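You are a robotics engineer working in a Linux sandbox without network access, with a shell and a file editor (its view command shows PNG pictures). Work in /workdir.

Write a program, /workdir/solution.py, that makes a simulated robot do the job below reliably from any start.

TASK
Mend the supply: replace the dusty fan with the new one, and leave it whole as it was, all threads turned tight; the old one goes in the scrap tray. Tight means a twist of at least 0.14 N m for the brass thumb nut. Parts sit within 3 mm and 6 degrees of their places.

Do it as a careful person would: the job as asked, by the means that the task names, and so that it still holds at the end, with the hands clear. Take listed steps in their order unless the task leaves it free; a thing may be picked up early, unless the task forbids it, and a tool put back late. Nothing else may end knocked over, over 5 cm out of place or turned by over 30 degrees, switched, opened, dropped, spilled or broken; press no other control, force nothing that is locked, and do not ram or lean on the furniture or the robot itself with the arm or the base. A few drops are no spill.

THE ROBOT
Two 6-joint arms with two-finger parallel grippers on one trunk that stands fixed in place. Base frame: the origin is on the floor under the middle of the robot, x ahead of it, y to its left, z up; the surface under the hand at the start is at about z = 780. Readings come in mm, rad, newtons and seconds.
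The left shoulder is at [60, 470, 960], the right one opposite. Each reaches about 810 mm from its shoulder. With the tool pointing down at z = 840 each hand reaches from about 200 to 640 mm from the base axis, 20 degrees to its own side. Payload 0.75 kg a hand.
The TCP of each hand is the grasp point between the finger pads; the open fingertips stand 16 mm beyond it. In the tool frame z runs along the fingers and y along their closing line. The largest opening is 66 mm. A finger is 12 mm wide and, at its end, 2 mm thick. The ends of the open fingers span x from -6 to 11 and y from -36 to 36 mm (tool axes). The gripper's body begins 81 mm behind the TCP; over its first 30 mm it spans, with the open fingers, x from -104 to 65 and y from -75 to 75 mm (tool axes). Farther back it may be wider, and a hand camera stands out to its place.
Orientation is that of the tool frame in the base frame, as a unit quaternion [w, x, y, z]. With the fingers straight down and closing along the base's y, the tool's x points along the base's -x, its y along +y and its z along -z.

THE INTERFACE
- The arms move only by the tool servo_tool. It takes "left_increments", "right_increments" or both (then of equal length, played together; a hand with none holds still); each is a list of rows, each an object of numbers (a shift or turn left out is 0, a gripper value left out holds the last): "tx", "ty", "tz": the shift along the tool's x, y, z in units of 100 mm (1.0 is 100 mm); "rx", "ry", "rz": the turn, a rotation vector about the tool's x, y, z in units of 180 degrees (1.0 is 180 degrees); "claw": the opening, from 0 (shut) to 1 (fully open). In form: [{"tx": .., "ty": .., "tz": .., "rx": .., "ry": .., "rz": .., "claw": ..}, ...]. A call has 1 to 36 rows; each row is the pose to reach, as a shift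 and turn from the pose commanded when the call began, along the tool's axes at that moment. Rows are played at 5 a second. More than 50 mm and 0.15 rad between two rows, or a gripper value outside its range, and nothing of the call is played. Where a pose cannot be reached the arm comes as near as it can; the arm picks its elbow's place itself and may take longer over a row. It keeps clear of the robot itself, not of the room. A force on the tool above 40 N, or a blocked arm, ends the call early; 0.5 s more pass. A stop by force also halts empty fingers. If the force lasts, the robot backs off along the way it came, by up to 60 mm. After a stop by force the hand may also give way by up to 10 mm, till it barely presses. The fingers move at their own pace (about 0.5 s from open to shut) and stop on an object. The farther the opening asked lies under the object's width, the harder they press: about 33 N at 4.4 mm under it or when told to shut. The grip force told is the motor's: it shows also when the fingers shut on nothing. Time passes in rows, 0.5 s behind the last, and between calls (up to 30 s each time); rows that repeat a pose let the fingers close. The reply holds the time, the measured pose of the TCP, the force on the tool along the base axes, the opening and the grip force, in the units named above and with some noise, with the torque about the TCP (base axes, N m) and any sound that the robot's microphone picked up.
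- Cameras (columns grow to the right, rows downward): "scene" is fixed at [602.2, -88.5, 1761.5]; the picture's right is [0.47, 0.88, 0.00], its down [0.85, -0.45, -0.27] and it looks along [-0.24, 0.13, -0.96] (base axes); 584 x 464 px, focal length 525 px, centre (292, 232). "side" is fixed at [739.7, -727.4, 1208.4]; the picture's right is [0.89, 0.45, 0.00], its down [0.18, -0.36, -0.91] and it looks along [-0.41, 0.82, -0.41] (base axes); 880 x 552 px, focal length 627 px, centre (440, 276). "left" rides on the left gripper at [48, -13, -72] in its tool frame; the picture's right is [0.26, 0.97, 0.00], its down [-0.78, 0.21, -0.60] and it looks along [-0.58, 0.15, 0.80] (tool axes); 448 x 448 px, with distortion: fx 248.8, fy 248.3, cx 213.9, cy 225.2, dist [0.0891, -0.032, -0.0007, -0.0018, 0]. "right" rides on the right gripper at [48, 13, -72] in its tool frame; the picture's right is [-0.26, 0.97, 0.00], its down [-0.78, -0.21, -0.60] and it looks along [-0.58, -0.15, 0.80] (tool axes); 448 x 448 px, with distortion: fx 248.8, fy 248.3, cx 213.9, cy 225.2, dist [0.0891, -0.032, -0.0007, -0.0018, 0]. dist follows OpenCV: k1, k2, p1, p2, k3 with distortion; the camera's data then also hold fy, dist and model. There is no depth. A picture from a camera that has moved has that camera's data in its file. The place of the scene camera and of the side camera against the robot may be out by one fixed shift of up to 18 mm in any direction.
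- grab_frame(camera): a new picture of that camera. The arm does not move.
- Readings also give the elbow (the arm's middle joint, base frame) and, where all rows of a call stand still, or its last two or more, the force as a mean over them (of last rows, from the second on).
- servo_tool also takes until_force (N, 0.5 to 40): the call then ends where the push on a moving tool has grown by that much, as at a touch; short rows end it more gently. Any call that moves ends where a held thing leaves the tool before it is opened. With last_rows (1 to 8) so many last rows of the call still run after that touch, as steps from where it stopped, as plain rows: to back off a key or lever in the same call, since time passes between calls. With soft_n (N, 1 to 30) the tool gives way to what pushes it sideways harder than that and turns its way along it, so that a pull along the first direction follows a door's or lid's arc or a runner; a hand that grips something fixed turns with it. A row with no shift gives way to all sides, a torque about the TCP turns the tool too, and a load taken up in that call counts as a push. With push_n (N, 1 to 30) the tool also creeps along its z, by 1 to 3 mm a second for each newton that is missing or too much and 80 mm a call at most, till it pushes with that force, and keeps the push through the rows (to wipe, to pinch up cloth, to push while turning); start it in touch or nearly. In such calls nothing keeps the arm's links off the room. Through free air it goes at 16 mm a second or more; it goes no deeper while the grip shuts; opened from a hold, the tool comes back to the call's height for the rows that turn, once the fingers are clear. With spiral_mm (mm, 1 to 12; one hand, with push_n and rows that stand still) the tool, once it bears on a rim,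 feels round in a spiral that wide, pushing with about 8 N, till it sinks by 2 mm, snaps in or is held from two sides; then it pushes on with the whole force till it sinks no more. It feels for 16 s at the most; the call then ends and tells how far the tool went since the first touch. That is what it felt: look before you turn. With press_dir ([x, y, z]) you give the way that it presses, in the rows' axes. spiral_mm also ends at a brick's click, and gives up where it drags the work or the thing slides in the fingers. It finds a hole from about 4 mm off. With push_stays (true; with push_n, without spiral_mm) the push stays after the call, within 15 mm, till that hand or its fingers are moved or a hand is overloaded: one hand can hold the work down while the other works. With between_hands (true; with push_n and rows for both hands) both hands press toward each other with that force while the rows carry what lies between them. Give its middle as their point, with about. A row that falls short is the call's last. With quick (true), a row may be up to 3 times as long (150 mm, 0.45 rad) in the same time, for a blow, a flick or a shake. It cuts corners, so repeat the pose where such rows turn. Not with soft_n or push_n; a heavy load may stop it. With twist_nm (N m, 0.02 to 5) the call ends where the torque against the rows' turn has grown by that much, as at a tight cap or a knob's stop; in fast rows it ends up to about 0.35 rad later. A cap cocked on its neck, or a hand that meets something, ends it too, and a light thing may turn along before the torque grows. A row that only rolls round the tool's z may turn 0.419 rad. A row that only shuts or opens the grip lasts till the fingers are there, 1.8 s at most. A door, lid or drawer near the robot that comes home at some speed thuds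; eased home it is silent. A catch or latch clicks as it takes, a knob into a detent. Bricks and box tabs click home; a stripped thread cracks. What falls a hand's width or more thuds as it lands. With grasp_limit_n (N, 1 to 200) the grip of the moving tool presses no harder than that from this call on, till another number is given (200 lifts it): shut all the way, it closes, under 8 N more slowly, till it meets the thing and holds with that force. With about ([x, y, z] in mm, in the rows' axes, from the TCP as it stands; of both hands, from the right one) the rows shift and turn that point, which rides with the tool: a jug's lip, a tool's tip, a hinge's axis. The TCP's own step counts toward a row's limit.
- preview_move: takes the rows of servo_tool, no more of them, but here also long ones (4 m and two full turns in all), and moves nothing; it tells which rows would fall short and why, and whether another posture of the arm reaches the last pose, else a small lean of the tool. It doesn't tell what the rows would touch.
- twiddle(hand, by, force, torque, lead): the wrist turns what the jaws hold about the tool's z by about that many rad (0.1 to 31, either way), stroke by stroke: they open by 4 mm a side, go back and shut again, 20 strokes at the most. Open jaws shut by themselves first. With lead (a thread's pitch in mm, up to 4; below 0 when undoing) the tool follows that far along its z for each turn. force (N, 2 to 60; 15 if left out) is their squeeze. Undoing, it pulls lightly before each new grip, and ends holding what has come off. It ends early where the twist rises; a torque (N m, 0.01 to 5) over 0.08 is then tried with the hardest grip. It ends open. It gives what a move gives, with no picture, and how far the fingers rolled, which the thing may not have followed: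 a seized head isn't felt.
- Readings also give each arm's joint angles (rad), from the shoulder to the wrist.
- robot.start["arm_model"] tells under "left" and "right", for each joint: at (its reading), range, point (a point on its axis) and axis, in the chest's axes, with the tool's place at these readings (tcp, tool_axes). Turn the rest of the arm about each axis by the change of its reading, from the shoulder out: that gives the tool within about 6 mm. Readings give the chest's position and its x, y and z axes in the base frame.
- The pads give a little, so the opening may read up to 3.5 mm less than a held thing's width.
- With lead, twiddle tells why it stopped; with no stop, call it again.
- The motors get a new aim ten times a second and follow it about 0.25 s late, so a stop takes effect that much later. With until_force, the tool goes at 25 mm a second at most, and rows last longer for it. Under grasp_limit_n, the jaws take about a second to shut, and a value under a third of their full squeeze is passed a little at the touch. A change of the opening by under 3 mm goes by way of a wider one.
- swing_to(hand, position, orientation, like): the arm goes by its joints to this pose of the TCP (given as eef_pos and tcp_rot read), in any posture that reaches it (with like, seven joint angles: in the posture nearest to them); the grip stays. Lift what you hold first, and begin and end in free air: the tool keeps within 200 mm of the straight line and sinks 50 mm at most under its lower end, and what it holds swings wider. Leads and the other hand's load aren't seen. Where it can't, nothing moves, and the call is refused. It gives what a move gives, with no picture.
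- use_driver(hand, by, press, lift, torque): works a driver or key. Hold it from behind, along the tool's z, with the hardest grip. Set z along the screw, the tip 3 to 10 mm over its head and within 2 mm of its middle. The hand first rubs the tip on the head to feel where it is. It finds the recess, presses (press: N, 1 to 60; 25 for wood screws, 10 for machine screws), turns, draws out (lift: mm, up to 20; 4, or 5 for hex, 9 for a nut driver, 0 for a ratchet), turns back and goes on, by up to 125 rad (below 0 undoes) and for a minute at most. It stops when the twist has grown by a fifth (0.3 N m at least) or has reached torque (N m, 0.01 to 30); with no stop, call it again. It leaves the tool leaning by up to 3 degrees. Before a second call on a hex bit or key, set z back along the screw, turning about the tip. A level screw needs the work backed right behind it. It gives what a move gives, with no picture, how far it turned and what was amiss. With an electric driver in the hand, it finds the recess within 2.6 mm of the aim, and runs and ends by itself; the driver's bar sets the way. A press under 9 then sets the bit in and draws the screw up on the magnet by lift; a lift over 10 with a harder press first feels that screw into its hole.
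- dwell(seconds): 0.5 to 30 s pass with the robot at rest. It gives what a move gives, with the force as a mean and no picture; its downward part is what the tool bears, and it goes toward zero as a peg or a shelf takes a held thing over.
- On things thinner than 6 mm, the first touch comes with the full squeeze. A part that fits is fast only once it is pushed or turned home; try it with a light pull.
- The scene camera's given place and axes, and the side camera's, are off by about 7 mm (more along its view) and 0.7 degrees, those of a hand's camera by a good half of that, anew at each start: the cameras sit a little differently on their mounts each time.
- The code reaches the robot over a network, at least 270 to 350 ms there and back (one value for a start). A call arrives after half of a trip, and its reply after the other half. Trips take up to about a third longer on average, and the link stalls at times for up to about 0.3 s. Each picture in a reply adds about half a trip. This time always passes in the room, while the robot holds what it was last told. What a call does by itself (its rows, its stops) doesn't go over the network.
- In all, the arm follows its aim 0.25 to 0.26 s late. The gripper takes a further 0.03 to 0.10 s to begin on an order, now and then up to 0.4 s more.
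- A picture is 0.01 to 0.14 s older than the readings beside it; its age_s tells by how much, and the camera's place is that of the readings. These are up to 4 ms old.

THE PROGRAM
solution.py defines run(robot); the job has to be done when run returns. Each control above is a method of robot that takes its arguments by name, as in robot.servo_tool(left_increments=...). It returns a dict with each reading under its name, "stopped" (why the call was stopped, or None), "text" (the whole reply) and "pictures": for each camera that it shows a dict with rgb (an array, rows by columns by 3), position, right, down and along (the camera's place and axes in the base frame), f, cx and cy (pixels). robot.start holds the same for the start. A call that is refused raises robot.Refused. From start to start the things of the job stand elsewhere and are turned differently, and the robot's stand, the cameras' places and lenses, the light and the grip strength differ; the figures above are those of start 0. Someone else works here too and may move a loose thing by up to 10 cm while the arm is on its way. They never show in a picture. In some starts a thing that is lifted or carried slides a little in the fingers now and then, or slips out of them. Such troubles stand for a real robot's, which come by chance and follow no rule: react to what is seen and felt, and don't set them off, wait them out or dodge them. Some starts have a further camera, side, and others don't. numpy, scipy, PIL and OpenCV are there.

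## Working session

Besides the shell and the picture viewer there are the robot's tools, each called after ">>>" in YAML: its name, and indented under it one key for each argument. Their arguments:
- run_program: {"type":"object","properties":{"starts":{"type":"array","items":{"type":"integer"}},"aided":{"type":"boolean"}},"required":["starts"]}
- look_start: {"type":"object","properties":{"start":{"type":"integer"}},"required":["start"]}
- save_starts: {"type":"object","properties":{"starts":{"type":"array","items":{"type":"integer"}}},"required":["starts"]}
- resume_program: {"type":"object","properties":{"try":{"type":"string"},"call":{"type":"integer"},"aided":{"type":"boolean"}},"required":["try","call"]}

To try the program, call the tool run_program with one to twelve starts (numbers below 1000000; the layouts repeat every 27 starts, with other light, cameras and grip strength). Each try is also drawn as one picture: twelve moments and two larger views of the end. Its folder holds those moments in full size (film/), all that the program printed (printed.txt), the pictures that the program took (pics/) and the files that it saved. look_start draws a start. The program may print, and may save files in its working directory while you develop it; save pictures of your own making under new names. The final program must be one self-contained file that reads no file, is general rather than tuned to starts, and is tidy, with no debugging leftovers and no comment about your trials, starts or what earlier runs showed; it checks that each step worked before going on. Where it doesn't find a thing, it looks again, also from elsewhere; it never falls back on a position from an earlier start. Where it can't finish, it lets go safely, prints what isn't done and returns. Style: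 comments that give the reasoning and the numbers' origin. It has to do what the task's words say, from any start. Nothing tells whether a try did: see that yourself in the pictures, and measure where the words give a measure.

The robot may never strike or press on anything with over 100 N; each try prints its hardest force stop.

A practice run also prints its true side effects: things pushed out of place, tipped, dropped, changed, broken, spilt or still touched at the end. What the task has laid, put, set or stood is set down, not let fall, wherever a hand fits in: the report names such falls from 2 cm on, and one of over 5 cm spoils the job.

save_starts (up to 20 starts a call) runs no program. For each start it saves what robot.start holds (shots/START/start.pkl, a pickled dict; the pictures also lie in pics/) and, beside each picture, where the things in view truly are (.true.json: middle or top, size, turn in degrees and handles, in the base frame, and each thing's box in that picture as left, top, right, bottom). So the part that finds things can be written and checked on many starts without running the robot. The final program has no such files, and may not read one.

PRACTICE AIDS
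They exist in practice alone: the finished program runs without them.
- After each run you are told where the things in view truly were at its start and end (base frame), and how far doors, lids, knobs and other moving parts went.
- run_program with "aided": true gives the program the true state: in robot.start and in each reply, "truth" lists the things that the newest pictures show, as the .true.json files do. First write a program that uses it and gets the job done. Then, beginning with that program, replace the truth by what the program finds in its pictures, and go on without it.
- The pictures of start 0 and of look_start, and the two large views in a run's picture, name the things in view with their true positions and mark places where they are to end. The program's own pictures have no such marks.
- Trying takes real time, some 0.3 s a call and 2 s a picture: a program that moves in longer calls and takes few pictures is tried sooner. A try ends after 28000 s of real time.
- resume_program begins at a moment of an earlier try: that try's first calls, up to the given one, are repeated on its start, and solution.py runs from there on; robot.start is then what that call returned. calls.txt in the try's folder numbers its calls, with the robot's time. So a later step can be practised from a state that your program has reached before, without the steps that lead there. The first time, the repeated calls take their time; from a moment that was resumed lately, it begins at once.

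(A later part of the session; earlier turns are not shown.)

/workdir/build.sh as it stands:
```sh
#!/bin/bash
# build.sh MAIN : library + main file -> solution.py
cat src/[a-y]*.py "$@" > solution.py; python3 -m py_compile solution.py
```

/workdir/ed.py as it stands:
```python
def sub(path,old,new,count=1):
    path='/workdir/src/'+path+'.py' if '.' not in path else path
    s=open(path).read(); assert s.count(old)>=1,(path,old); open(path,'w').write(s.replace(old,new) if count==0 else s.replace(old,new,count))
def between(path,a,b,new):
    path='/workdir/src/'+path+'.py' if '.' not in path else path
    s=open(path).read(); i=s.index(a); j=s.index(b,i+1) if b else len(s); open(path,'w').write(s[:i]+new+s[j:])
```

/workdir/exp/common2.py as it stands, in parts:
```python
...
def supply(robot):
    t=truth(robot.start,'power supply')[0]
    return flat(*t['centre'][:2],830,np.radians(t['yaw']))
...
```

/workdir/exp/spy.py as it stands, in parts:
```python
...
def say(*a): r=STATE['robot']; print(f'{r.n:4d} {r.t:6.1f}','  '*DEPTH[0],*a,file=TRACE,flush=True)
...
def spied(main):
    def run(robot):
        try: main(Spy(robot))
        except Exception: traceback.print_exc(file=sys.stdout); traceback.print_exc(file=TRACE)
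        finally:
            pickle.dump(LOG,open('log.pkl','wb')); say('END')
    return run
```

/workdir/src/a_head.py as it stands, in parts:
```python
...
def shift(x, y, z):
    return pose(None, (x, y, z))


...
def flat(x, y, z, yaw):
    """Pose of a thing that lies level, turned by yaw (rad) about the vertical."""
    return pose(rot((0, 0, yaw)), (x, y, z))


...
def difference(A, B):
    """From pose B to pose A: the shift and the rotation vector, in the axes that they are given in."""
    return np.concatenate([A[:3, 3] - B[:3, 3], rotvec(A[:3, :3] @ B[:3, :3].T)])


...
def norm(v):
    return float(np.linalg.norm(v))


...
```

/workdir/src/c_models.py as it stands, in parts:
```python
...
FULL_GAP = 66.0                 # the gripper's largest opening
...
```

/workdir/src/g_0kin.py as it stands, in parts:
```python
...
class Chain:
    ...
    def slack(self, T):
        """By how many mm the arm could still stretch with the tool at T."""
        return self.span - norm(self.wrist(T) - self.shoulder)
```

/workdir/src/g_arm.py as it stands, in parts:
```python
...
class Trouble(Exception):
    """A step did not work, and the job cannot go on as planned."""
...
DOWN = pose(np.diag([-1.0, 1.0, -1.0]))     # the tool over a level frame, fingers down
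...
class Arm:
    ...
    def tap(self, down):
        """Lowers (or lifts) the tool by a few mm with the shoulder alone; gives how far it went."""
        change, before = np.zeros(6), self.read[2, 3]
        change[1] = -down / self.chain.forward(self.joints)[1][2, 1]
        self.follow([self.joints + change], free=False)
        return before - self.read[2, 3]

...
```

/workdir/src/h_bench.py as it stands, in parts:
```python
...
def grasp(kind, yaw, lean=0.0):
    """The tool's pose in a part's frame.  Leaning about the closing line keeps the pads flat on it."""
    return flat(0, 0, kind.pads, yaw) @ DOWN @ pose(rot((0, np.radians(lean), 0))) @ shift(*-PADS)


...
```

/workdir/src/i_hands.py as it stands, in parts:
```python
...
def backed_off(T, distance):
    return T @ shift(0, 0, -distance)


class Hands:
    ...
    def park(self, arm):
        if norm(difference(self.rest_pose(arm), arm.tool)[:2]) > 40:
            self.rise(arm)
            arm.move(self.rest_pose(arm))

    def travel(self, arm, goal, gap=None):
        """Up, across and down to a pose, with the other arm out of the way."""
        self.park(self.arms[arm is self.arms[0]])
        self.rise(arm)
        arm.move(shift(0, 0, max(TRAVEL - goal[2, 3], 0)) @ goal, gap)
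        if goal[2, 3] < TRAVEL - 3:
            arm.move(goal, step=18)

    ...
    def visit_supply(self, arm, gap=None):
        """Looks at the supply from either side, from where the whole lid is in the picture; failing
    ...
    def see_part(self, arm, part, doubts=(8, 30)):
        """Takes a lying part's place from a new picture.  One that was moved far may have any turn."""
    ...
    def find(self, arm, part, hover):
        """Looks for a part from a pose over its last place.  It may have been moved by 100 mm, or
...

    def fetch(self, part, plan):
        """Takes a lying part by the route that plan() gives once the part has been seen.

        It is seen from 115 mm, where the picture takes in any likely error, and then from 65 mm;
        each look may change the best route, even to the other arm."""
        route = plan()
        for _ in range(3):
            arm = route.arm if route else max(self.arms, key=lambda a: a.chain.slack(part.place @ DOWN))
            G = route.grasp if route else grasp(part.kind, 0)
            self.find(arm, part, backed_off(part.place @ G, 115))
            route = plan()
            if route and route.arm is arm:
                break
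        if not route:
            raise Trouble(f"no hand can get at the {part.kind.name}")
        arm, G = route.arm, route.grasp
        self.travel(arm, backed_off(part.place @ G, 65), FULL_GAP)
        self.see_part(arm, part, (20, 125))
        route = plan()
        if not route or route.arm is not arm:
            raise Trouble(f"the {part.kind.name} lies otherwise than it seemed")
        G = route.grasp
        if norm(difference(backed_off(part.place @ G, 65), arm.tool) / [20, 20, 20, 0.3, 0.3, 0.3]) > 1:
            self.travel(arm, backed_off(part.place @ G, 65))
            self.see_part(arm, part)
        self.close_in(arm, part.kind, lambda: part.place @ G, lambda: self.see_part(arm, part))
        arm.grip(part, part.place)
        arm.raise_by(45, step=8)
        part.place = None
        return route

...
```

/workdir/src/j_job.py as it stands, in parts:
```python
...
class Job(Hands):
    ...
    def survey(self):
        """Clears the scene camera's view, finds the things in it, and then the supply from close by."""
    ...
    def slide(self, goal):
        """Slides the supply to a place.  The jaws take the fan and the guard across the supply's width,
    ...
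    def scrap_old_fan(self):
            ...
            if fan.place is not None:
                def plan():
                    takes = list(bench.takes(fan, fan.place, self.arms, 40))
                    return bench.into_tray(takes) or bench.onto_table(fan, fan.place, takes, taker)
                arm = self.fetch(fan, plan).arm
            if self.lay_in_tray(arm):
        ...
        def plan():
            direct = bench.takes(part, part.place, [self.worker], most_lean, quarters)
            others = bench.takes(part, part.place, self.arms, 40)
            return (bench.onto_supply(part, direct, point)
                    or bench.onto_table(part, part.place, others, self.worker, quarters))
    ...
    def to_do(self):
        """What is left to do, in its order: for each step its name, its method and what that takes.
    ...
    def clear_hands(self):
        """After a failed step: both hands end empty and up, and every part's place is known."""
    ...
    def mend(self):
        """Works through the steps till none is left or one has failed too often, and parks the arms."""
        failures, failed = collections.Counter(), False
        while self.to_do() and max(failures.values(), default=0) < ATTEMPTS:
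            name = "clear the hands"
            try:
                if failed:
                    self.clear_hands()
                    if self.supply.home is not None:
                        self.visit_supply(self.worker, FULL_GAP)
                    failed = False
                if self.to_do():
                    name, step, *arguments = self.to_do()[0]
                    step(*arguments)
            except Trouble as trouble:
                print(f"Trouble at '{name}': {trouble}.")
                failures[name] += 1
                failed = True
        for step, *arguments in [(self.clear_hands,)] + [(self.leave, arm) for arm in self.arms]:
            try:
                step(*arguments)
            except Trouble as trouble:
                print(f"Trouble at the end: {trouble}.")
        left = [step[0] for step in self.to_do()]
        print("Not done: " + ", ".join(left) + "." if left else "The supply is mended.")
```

```bash
cd /workdir && python3 - <<'E'
from ed import *
# fetch: hysteresis between the arms
between('i_hands','    def fetch(self, part, plan):','        if norm(difference(backed_off(part.place @ G, 65), arm.tool)','''    def fetch(self, part, plan):
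        """Takes a lying part by the route that plan(arms) gives once the part has been seen.

        It is seen from 115 mm, where the picture takes in any likely error, and then from 65 mm.
        Each look may change the best route.  If that is to the other arm, it stays with that one:
        the arms see a place some mm apart, and would else send each other to and fro."""
        arms = self.arms
        route = plan(arms)
        for _ in range(3):
            arm = route.arm if route else max(arms, key=lambda a: a.chain.slack(part.place @ DOWN))
            self.find(arm, part, backed_off(part.place @ (route.grasp if route else grasp(part.kind, 0)), 115))
            route = plan(arms)
            if route and route.arm is arm:
                self.travel(arm, backed_off(part.place @ route.grasp, 65), FULL_GAP)
                self.see_part(arm, part, (20, 125))
                route = plan(arms)
            if route and route.arm is arm:
                break
            route = route or plan(self.arms)
            arms = [route.arm] if route else self.arms
        else:
            raise Trouble(f"no hand can get at the {part.kind.name}")
        G = route.grasp
''')
sub('j_job','''                def plan():
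                    takes = list(bench.takes(fan, fan.place, self.arms, 40))''','''                def plan(arms):
                    takes = list(bench.takes(fan, fan.place, arms, 40))''')
sub('j_job','''        def plan():
            direct = bench.takes(part, part.place, [self.worker], most_lean, quarters)
            others = bench.takes(part, part.place, self.arms, 40)
''','''        def plan(arms):
            direct = bench.takes(part, part.place, set(arms) & {self.worker}, most_lean, quarters)
            others = bench.takes(part, part.place, arms, 40)
''')
sub('j_job','''        def plan():
            takes = self.bench.takes(part, part.place, [self.worker], 8, *ways)
            return min(takes, key=lambda route: route.cost, default=None)
''','''        def plan(arms):
            return min(self.bench.takes(part, part.place, arms, 8, *ways), key=lambda route: route.cost, default=None)
''')
sub('j_job','while self.to_do() and max(','while (failed or self.to_do()) and max(')
E
cat > exp/e15.py <<'E'
def main(robot):
    j=Job(robot); j.survey(); a=j.worker; rng=np.random.default_rng(int(abs(j.supply.place[0,3])*100))
    def state():
        T=robot.grab_frame(camera=a.side)['truth']; S=[t for t in T if 'supply' in t['name']][0]
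        return np.array(S['centre'][:2]),S['yaw'],S.get('tilt'),[round((t['yaw']-S['yaw']+180)%360-180) for t in T if 'nut' in t['name']]
    setgap=a.set_gap; G=[]
    def sg(g):
        setgap(g); G.append(a.gap)
    a.set_gap=sg; tap=a.tap
    def tp(d):
        G.append(('moved',a.gap,state()[2])); return tap(d)
    a.tap=tp
    for k in range(8):
        try:
            j.visit_supply(a,66); s0=state(); b=rng.uniform(0,6.3); G.clear()
            goal=shift(18*np.cos(b),18*np.sin(b),0)@j.supply.home@flat(0,0,0,rng.uniform(-.1,.1))
            want=difference(goal,j.supply.place); P=j.supply.place
            j.slide(goal)
        except Trouble as e: say('TROUBLE',e); j.clear_hands(); j.visit_supply(a,66)
        s1=state(); R=P[:2,:2].T
        say('SLIDE want(lid)',(R@want[:2]).round(),round(np.degrees(want[5])),'got',(R@(s1[0]-s0[0])).round(),s1[1]-s0[1],'nuts',s0[3],s1[3],G)
    for arm in j.arms: j.park(arm)
run=spied(main)
E
./build.sh exp/spy.py exp/e15.py; ./lint.sh
```

```text
undefined attrs {'sum'}
undefined names {'Rotation', 'collections', 'itertools', 'np', 'refusal', 'sys', 'cv2', 'trouble', 'pickle', 'traceback', 'contextlib'}
unused {'__getattr__', 'mend'}
```

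>>> run_program:
  starts: [138,111,28,134]
  aided: true

```text
start 138: the program ran to its end; ended at 369 s after 242 calls; force stops 0; side effects: none; picture: runs/025_start138/film.png
truly, at the start (base frame, mm): power supply middle [493.0, 83.0, 822.0], turned -131.0 degrees; new fan middle [662.0, 143.0, 790.0], turned -126.0 degrees; fan guard middle [476.0, 64.0, 853.0], turned -131.0 degrees; brass thumb nut middle [475.0, 92.0, 864.0], turned -131.0 degrees; brass thumb nut middle [478.0, 36.0, 864.0], turned -131.0 degrees; dusty fan middle [476.0, 64.0, 840.0], turned -131.0 degrees; scrap top [549.0, -157.0, 784.0], turned -115.0 degrees; scrap tray middle [549.0, -157.0, 794.0], turned -115.0 degrees
truly, at the end (base frame, mm): power supply middle [490.0, 70.0, 822.0], turned -126.0 degrees; new fan middle [662.0, 143.0, 790.0], turned -126.0 degrees; fan guard middle [476.0, 50.0, 853.0], turned -126.0 degrees; brass thumb nut middle [471.0, 78.0, 864.0], turned -127.0 degrees; brass thumb nut middle [480.0, 22.0, 864.0], turned -126.0 degrees; dusty fan middle [476.0, 50.0, 840.0], turned -126.0 degrees; scrap top [549.0, -157.0, 784.0], turned -115.0 degrees; scrap tray middle [549.0, -157.0, 794.0], turned -115.0 degrees

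start 111: the program ran to its end; ended at 319 s after 203 calls; force stops 0; side effects: none; picture: runs/025_start111/film.png
truly, at the start (base frame, mm): power supply middle [493.0, 83.0, 822.0], turned -131.0 degrees; new fan middle [662.0, 143.0, 790.0], turned -126.0 degrees; fan guard middle [476.0, 64.0, 853.0], turned -131.0 degrees; brass thumb nut middle [475.0, 92.0, 864.0], turned -131.0 degrees; brass thumb nut middle [478.0, 36.0, 864.0], turned -131.0 degrees; dusty fan middle [476.0, 64.0, 840.0], turned -131.0 degrees; scrap top [549.0, -157.0, 784.0], turned -115.0 degrees; scrap tray middle [549.0, -157.0, 794.0], turned -115.0 degrees
truly, at the end (base frame, mm): power supply middle [491.0, 89.0, 822.0], turned -134.0 degrees; new fan middle [662.0, 143.0, 790.0], turned -126.0 degrees; fan guard middle [474.0, 71.0, 853.0], turned -134.0 degrees; brass thumb nut middle [474.0, 100.0, 864.0], turned -134.0 degrees; brass thumb nut middle [474.0, 43.0, 864.0], turned -134.0 degrees; dusty fan middle [474.0, 71.0, 840.0], turned -134.0 degrees; scrap top [549.0, -157.0, 784.0], turned -115.0 degrees; scrap tray middle [549.0, -157.0, 794.0], turned -115.0 degrees

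start 28: the program ran to its end; ended at 330 s after 212 calls; force stops 0; side effects: none; picture: runs/025_start28/film.png
truly, at the start (base frame, mm): power supply middle [464.0, -31.0, 822.0], turned -135.0 degrees; new fan middle [420.0, 131.0, 790.0], turned 144.0 degrees; fan guard middle [446.0, -49.0, 853.0], turned -135.0 degrees; brass thumb nut middle [446.0, -20.0, 864.0], turned -135.0 degrees; brass thumb nut middle [446.0, -77.0, 864.0], turned -135.0 degrees; dusty fan middle [446.0, -49.0, 840.0], turned -135.0 degrees; scrap top [369.0, -222.0, 784.0], turned -57.0 degrees; scrap tray middle [369.0, -222.0, 794.0], turned -57.0 degrees
truly, at the end (base frame, mm): power supply middle [449.0, -38.0, 822.0], turned -140.0 degrees; new fan middle [420.0, 131.0, 790.0], turned 144.0 degrees; fan guard middle [429.0, -54.0, 853.0], turned -140.0 degrees; brass thumb nut middle [432.0, -26.0, 864.0], turned -140.0 degrees; brass thumb nut middle [427.0, -82.0, 864.0], turned -140.0 degrees; dusty fan middle [429.0, -54.0, 840.0], turned -140.0 degrees; scrap top [369.0, -222.0, 784.0], turned -57.0 degrees; scrap tray middle [369.0, -222.0, 794.0], turned -57.0 degrees

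start 134: the program ran to its end; ended at 298 s after 202 calls; force stops 0; side effects: none; picture: runs/025_start134/film.png
truly, at the start (base frame, mm): power supply middle [448.0, 96.0, 822.0], turned -106.0 degrees; new fan middle [463.0, 232.0, 790.0], turned 49.0 degrees; fan guard middle [441.0, 72.0, 853.0], turned -106.0 degrees; brass thumb nut middle [427.0, 97.0, 864.0], turned -106.0 degrees; brass thumb nut middle [454.0, 48.0, 864.0], turned -106.0 degrees; dusty fan middle [441.0, 72.0, 840.0], turned -106.0 degrees; scrap top [482.0, -126.0, 784.0], turned -120.0 degrees; scrap tray middle [482.0, -126.0, 794.0], turned -120.0 degrees
truly, at the end (base frame, mm): power supply middle [449.0, 85.0, 822.0], turned -105.0 degrees; new fan middle [463.0, 232.0, 790.0], turned 49.0 degrees; fan guard middle [443.0, 61.0, 853.0], turned -105.0 degrees; brass thumb nut middle [428.0, 86.0, 864.0], turned -105.0 degrees; brass thumb nut middle [457.0, 37.0, 864.0], turned -105.0 degrees; dusty fan middle [443.0, 61.0, 840.0], turned -105.0 degrees; scrap top [482.0, -126.0, 784.0], turned -120.0 degrees; scrap tray middle [482.0, -126.0, 794.0], turned -120.0 degrees
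```

```bash
cd /workdir && for d in runs/025_*; do echo $d; grep "SLIDE\|TROUBLE\|Error\|!!" $d/trace.txt | sed -e 's/  */ /g' -e "s/'moved', //" | cut -c1-170; done
```

```text
runs/025_start111
 32 47.5 SLIDE want(lid) [ -1. -18.] 3 got [ -1. -16.] 2.0 nuts [0, 0] [0, 0] [49.0, (49.0, 0), 65.9]
 56 84.9 SLIDE want(lid) [19. 20.] 2 got [ 8. 17.] 4.0 nuts [0, 0] [0, 0] [49.0, (49.0, 1), 65.9]
 80 122.0 SLIDE want(lid) [10. 7.] -5 got [-1. 4.] -3.0 nuts [0, 0] [0, 0] [49.0, (49.0, 1), 65.9]
 104 160.4 SLIDE want(lid) [ 2. -22.] 0 got [ 0. -18.] -2.0 nuts [0, 0] [0, 0] [49.0, (49.0, 0), 65.9]
 130 199.3 SLIDE want(lid) [11. 9.] -3 got [2. 8.] -1.0 nuts [0, 0] [0, 0] [49.0, (49.0, 1), 65.9]
 156 238.0 SLIDE want(lid) [-15. -10.] -5 got [ -1. -10.] -8.0 nuts [0, 0] [0, 0] [49.0, (49.0, 0), 65.9]
 178 274.1 SLIDE want(lid) [-27. 13.] 8 got [-13. 11.] 7.0 nuts [0, 0] [0, 0] [49.0, (49.0, 0), 65.9]
 200 308.8 SLIDE want(lid) [-12. -1.] 0 got [ 1. -3.] -2.0 nuts [0, 0] [0, 0] [49.0, (49.0, 0), 65.9]
runs/025_start134
 30 43.0 SLIDE want(lid) [-18. -1.] 3 got [-10. -9.] -2.0 nuts [0, 0] [0, 0] [49.1, (49.1, 0), 66.0]
 54 76.9 SLIDE want(lid) [ 7. -9.] 2 got [ 0. -1.] 0.0 nuts [0, 0] [0, 0] [49.1, (49.1, 1), 66.0]
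 78 111.5 SLIDE want(lid) [-8. 6.] -1 got [-1. -0.] -1.0 nuts [0, 0] [0, 0] [49.1, (49.1, 1), 66.0]
 100 144.4 SLIDE want(lid) [13. -8.] 4 got [ 6. -5.] 5.0 nuts [0, 0] [0, 0] [49.1, (49.1, 0), 66.0]
 124 179.3 SLIDE want(lid) [16. 0.] -3 got [4. 4.] -2.0 nuts [0, 0] [0, 0] [49.1, (49.1, 0), 66.0]
 148 215.1 SLIDE want(lid) [11. 26.] 0 got [11. 21.] 1.0 nuts [0, 0] [1, 0] [49.1, (49.1, 1), 66.0]
 172 250.7 SLIDE want(lid) [ -4. -27.] 3 got [ -9. -20.] 2.0 nuts [1, 0] [0, 0] [49.1, (49.1, 1), 66.0]
 200 290.2 SLIDE want(lid) [17. 12.] -4 got [10. 13.] -2.0 nuts [0, 0] [0, 0] [49.1, (49.1, 0), 66.0]
runs/025_start138
 32 48.1 SLIDE want(lid) [11. 15.] 2 got [4. 9.] 1.0 nuts [0, 0] [0, 0] [49.0, (49.0, 0), 66.1]
 70 102.3 SLIDE want(lid) [2. 7.] 1 got [1. 5.] 2.0 nuts [0, 0] [0, 0] [49.0, (49.3, 0), 66.1]
 94 140.2 SLIDE want(lid) [ -9. -31.] -3 got [ -4. -29.] -5.0 nuts [0, 0] [0, 0] [49.3, (49.3, 0), 66.1]
 120 180.2 SLIDE want(lid) [11. 27.] -3 got [ 5. 24.] -1.0 nuts [0, 0] [0, 0] [49.0, (49.0, 0), 66.1]
 148 222.1 SLIDE want(lid) [ 7. -20.] 3 got [ 1. -19.] 2.0 nuts [0, 0] [0, 0] [49.0, (49.0, 0), 66.1]
 172 260.0 SLIDE want(lid) [-22. 23.] 5 got [-2. 19.] 4.0 nuts [0, 0] [-1, 0] [49.0, (49.0, 0), 66.1]
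 208 313.0 SLIDE want(lid) [ -4. -26.] 1 got [ -2. -24.] -2.0 nuts [-1, 0] [0, 0] [49.0, (49.0, 1), 66.1]
 240 360.2 SLIDE want(lid) [ 8. 28.] 3 got [ 6. 20.] 4.0 nuts [0, 0] [-1, 0] [49.3, (49.3, 1), 66.1]
runs/025_start28
 31 47.0 SLIDE want(lid) [15. 9.] 0 got [13. -1.] 2.0 nuts [0, 0] [0, 0] [49.1, (49.1, 0), 66.0]
 55 82.9 SLIDE want(lid) [ 3. -8.] -1 got [1. 1.] -1.0 nuts [0, 0] [0, 0] [49.1, (49.1, 0), 66.0]
 79 121.1 SLIDE want(lid) [-22. 16.] 2 got [-17. 3.] 2.0 nuts [0, 0] [0, 0] [49.1, (49.1, 0), 66.0]
 105 160.9 SLIDE want(lid) [20. -9.] -1 got [18. 0.] -2.0 nuts [0, 0] [0, 0] [49.1, (49.1, 0), 66.0]
 131 200.2 SLIDE want(lid) [-17. 14.] -6 got [-13. -0.] -4.0 nuts [0, 0] [0, 0] [49.1, (49.1, 0), 66.0]
 157 239.8 SLIDE want(lid) [-3. 13.] -1 got [-0. 1.] 0.0 nuts [0, 0] [0, 0] [49.1, (49.1, 0), 66.0]
 181 276.8 SLIDE want(lid) [16. -2.] 6 got [14. -3.] 6.0 nuts [0, 0] [0, 0] [49.1, (49.1, 0), 66.0]
 210 321.9 SLIDE want(lid) [ -2. -12.] -8 got [-1. -6.] -8.0 nuts [0, 0] [0, 0] [49.1, (49.1, 0), 66.0]
```

```bash
cd /workdir; ls; cat build.sh; wc -l src/*
```

```text
__pycache__
astsame.py
build.sh
dev.py
e1.py
e2.py
e3.py
e4.py
e5.py
e5b.py
ed.py
errs.pkl
exp
labels.pkl
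lags.npy
lidA.pkl
lidB.pkl
lint.sh
mont.py
nutcases.pkl
nutv.pkl
oldfan.pkl
oldfan2.pkl
pics
refit.pkl
refit2.pkl
runs
shots
solution.py
solution_023.py
src
src_before_tidy
start0
t1.py
t10.py
t11.py
t12.py
t13.py
t14.py
t15.py
t16.py
t17.py
t18.py
t19.py
t2.py
t20.py
t21.py
t22.py
t23.py
t24.py
t25.py
t26.py
t27.py
t28.py
t29.py
t3.py
t30.py
t31.py
t32.py
t33.py
t34.py
t4.py
t40.py
t41.py
t42.py
t43.py
t44.py
t45.py
t46.py
t46b.py
t47.py
t48.py
t49.py
t5.py
t50.py
t51.py
t52.py
t53.py
t54.py
t55.py
t56.py
t57.py
t58.py
t59.py
t6.py
t60.py
t61.py
t62.py
t63.py
t64.py
t65.py
t66.py
t67.py
t68.py
t69.py
t7.py
t70.py
t71.py
t72.py
t73.py
t74.py
t75.py
t8.py
t80.py
t81.py
t82.py
t83.py
t9.py
tab.py
tr.sh
truth.py
v
#!/bin/bash
# build.sh MAIN : library + main file -> solution.py
cat src/[a-y]*.py "$@" > solution.py; python3 -m py_compile solution.py
   102 src/a_head.py
   265 src/b_edges.py
   147 src/c_models.py
    80 src/d_parts.py
    95 src/e_lid.py
    93 src/f_scene.py
    65 src/g_0kin.py
   376 src/g_arm.py
   168 src/h_bench.py
   274 src/i_hands.py
   527 src/j_job.py
     4 src/z_run.py
  2196 total
```

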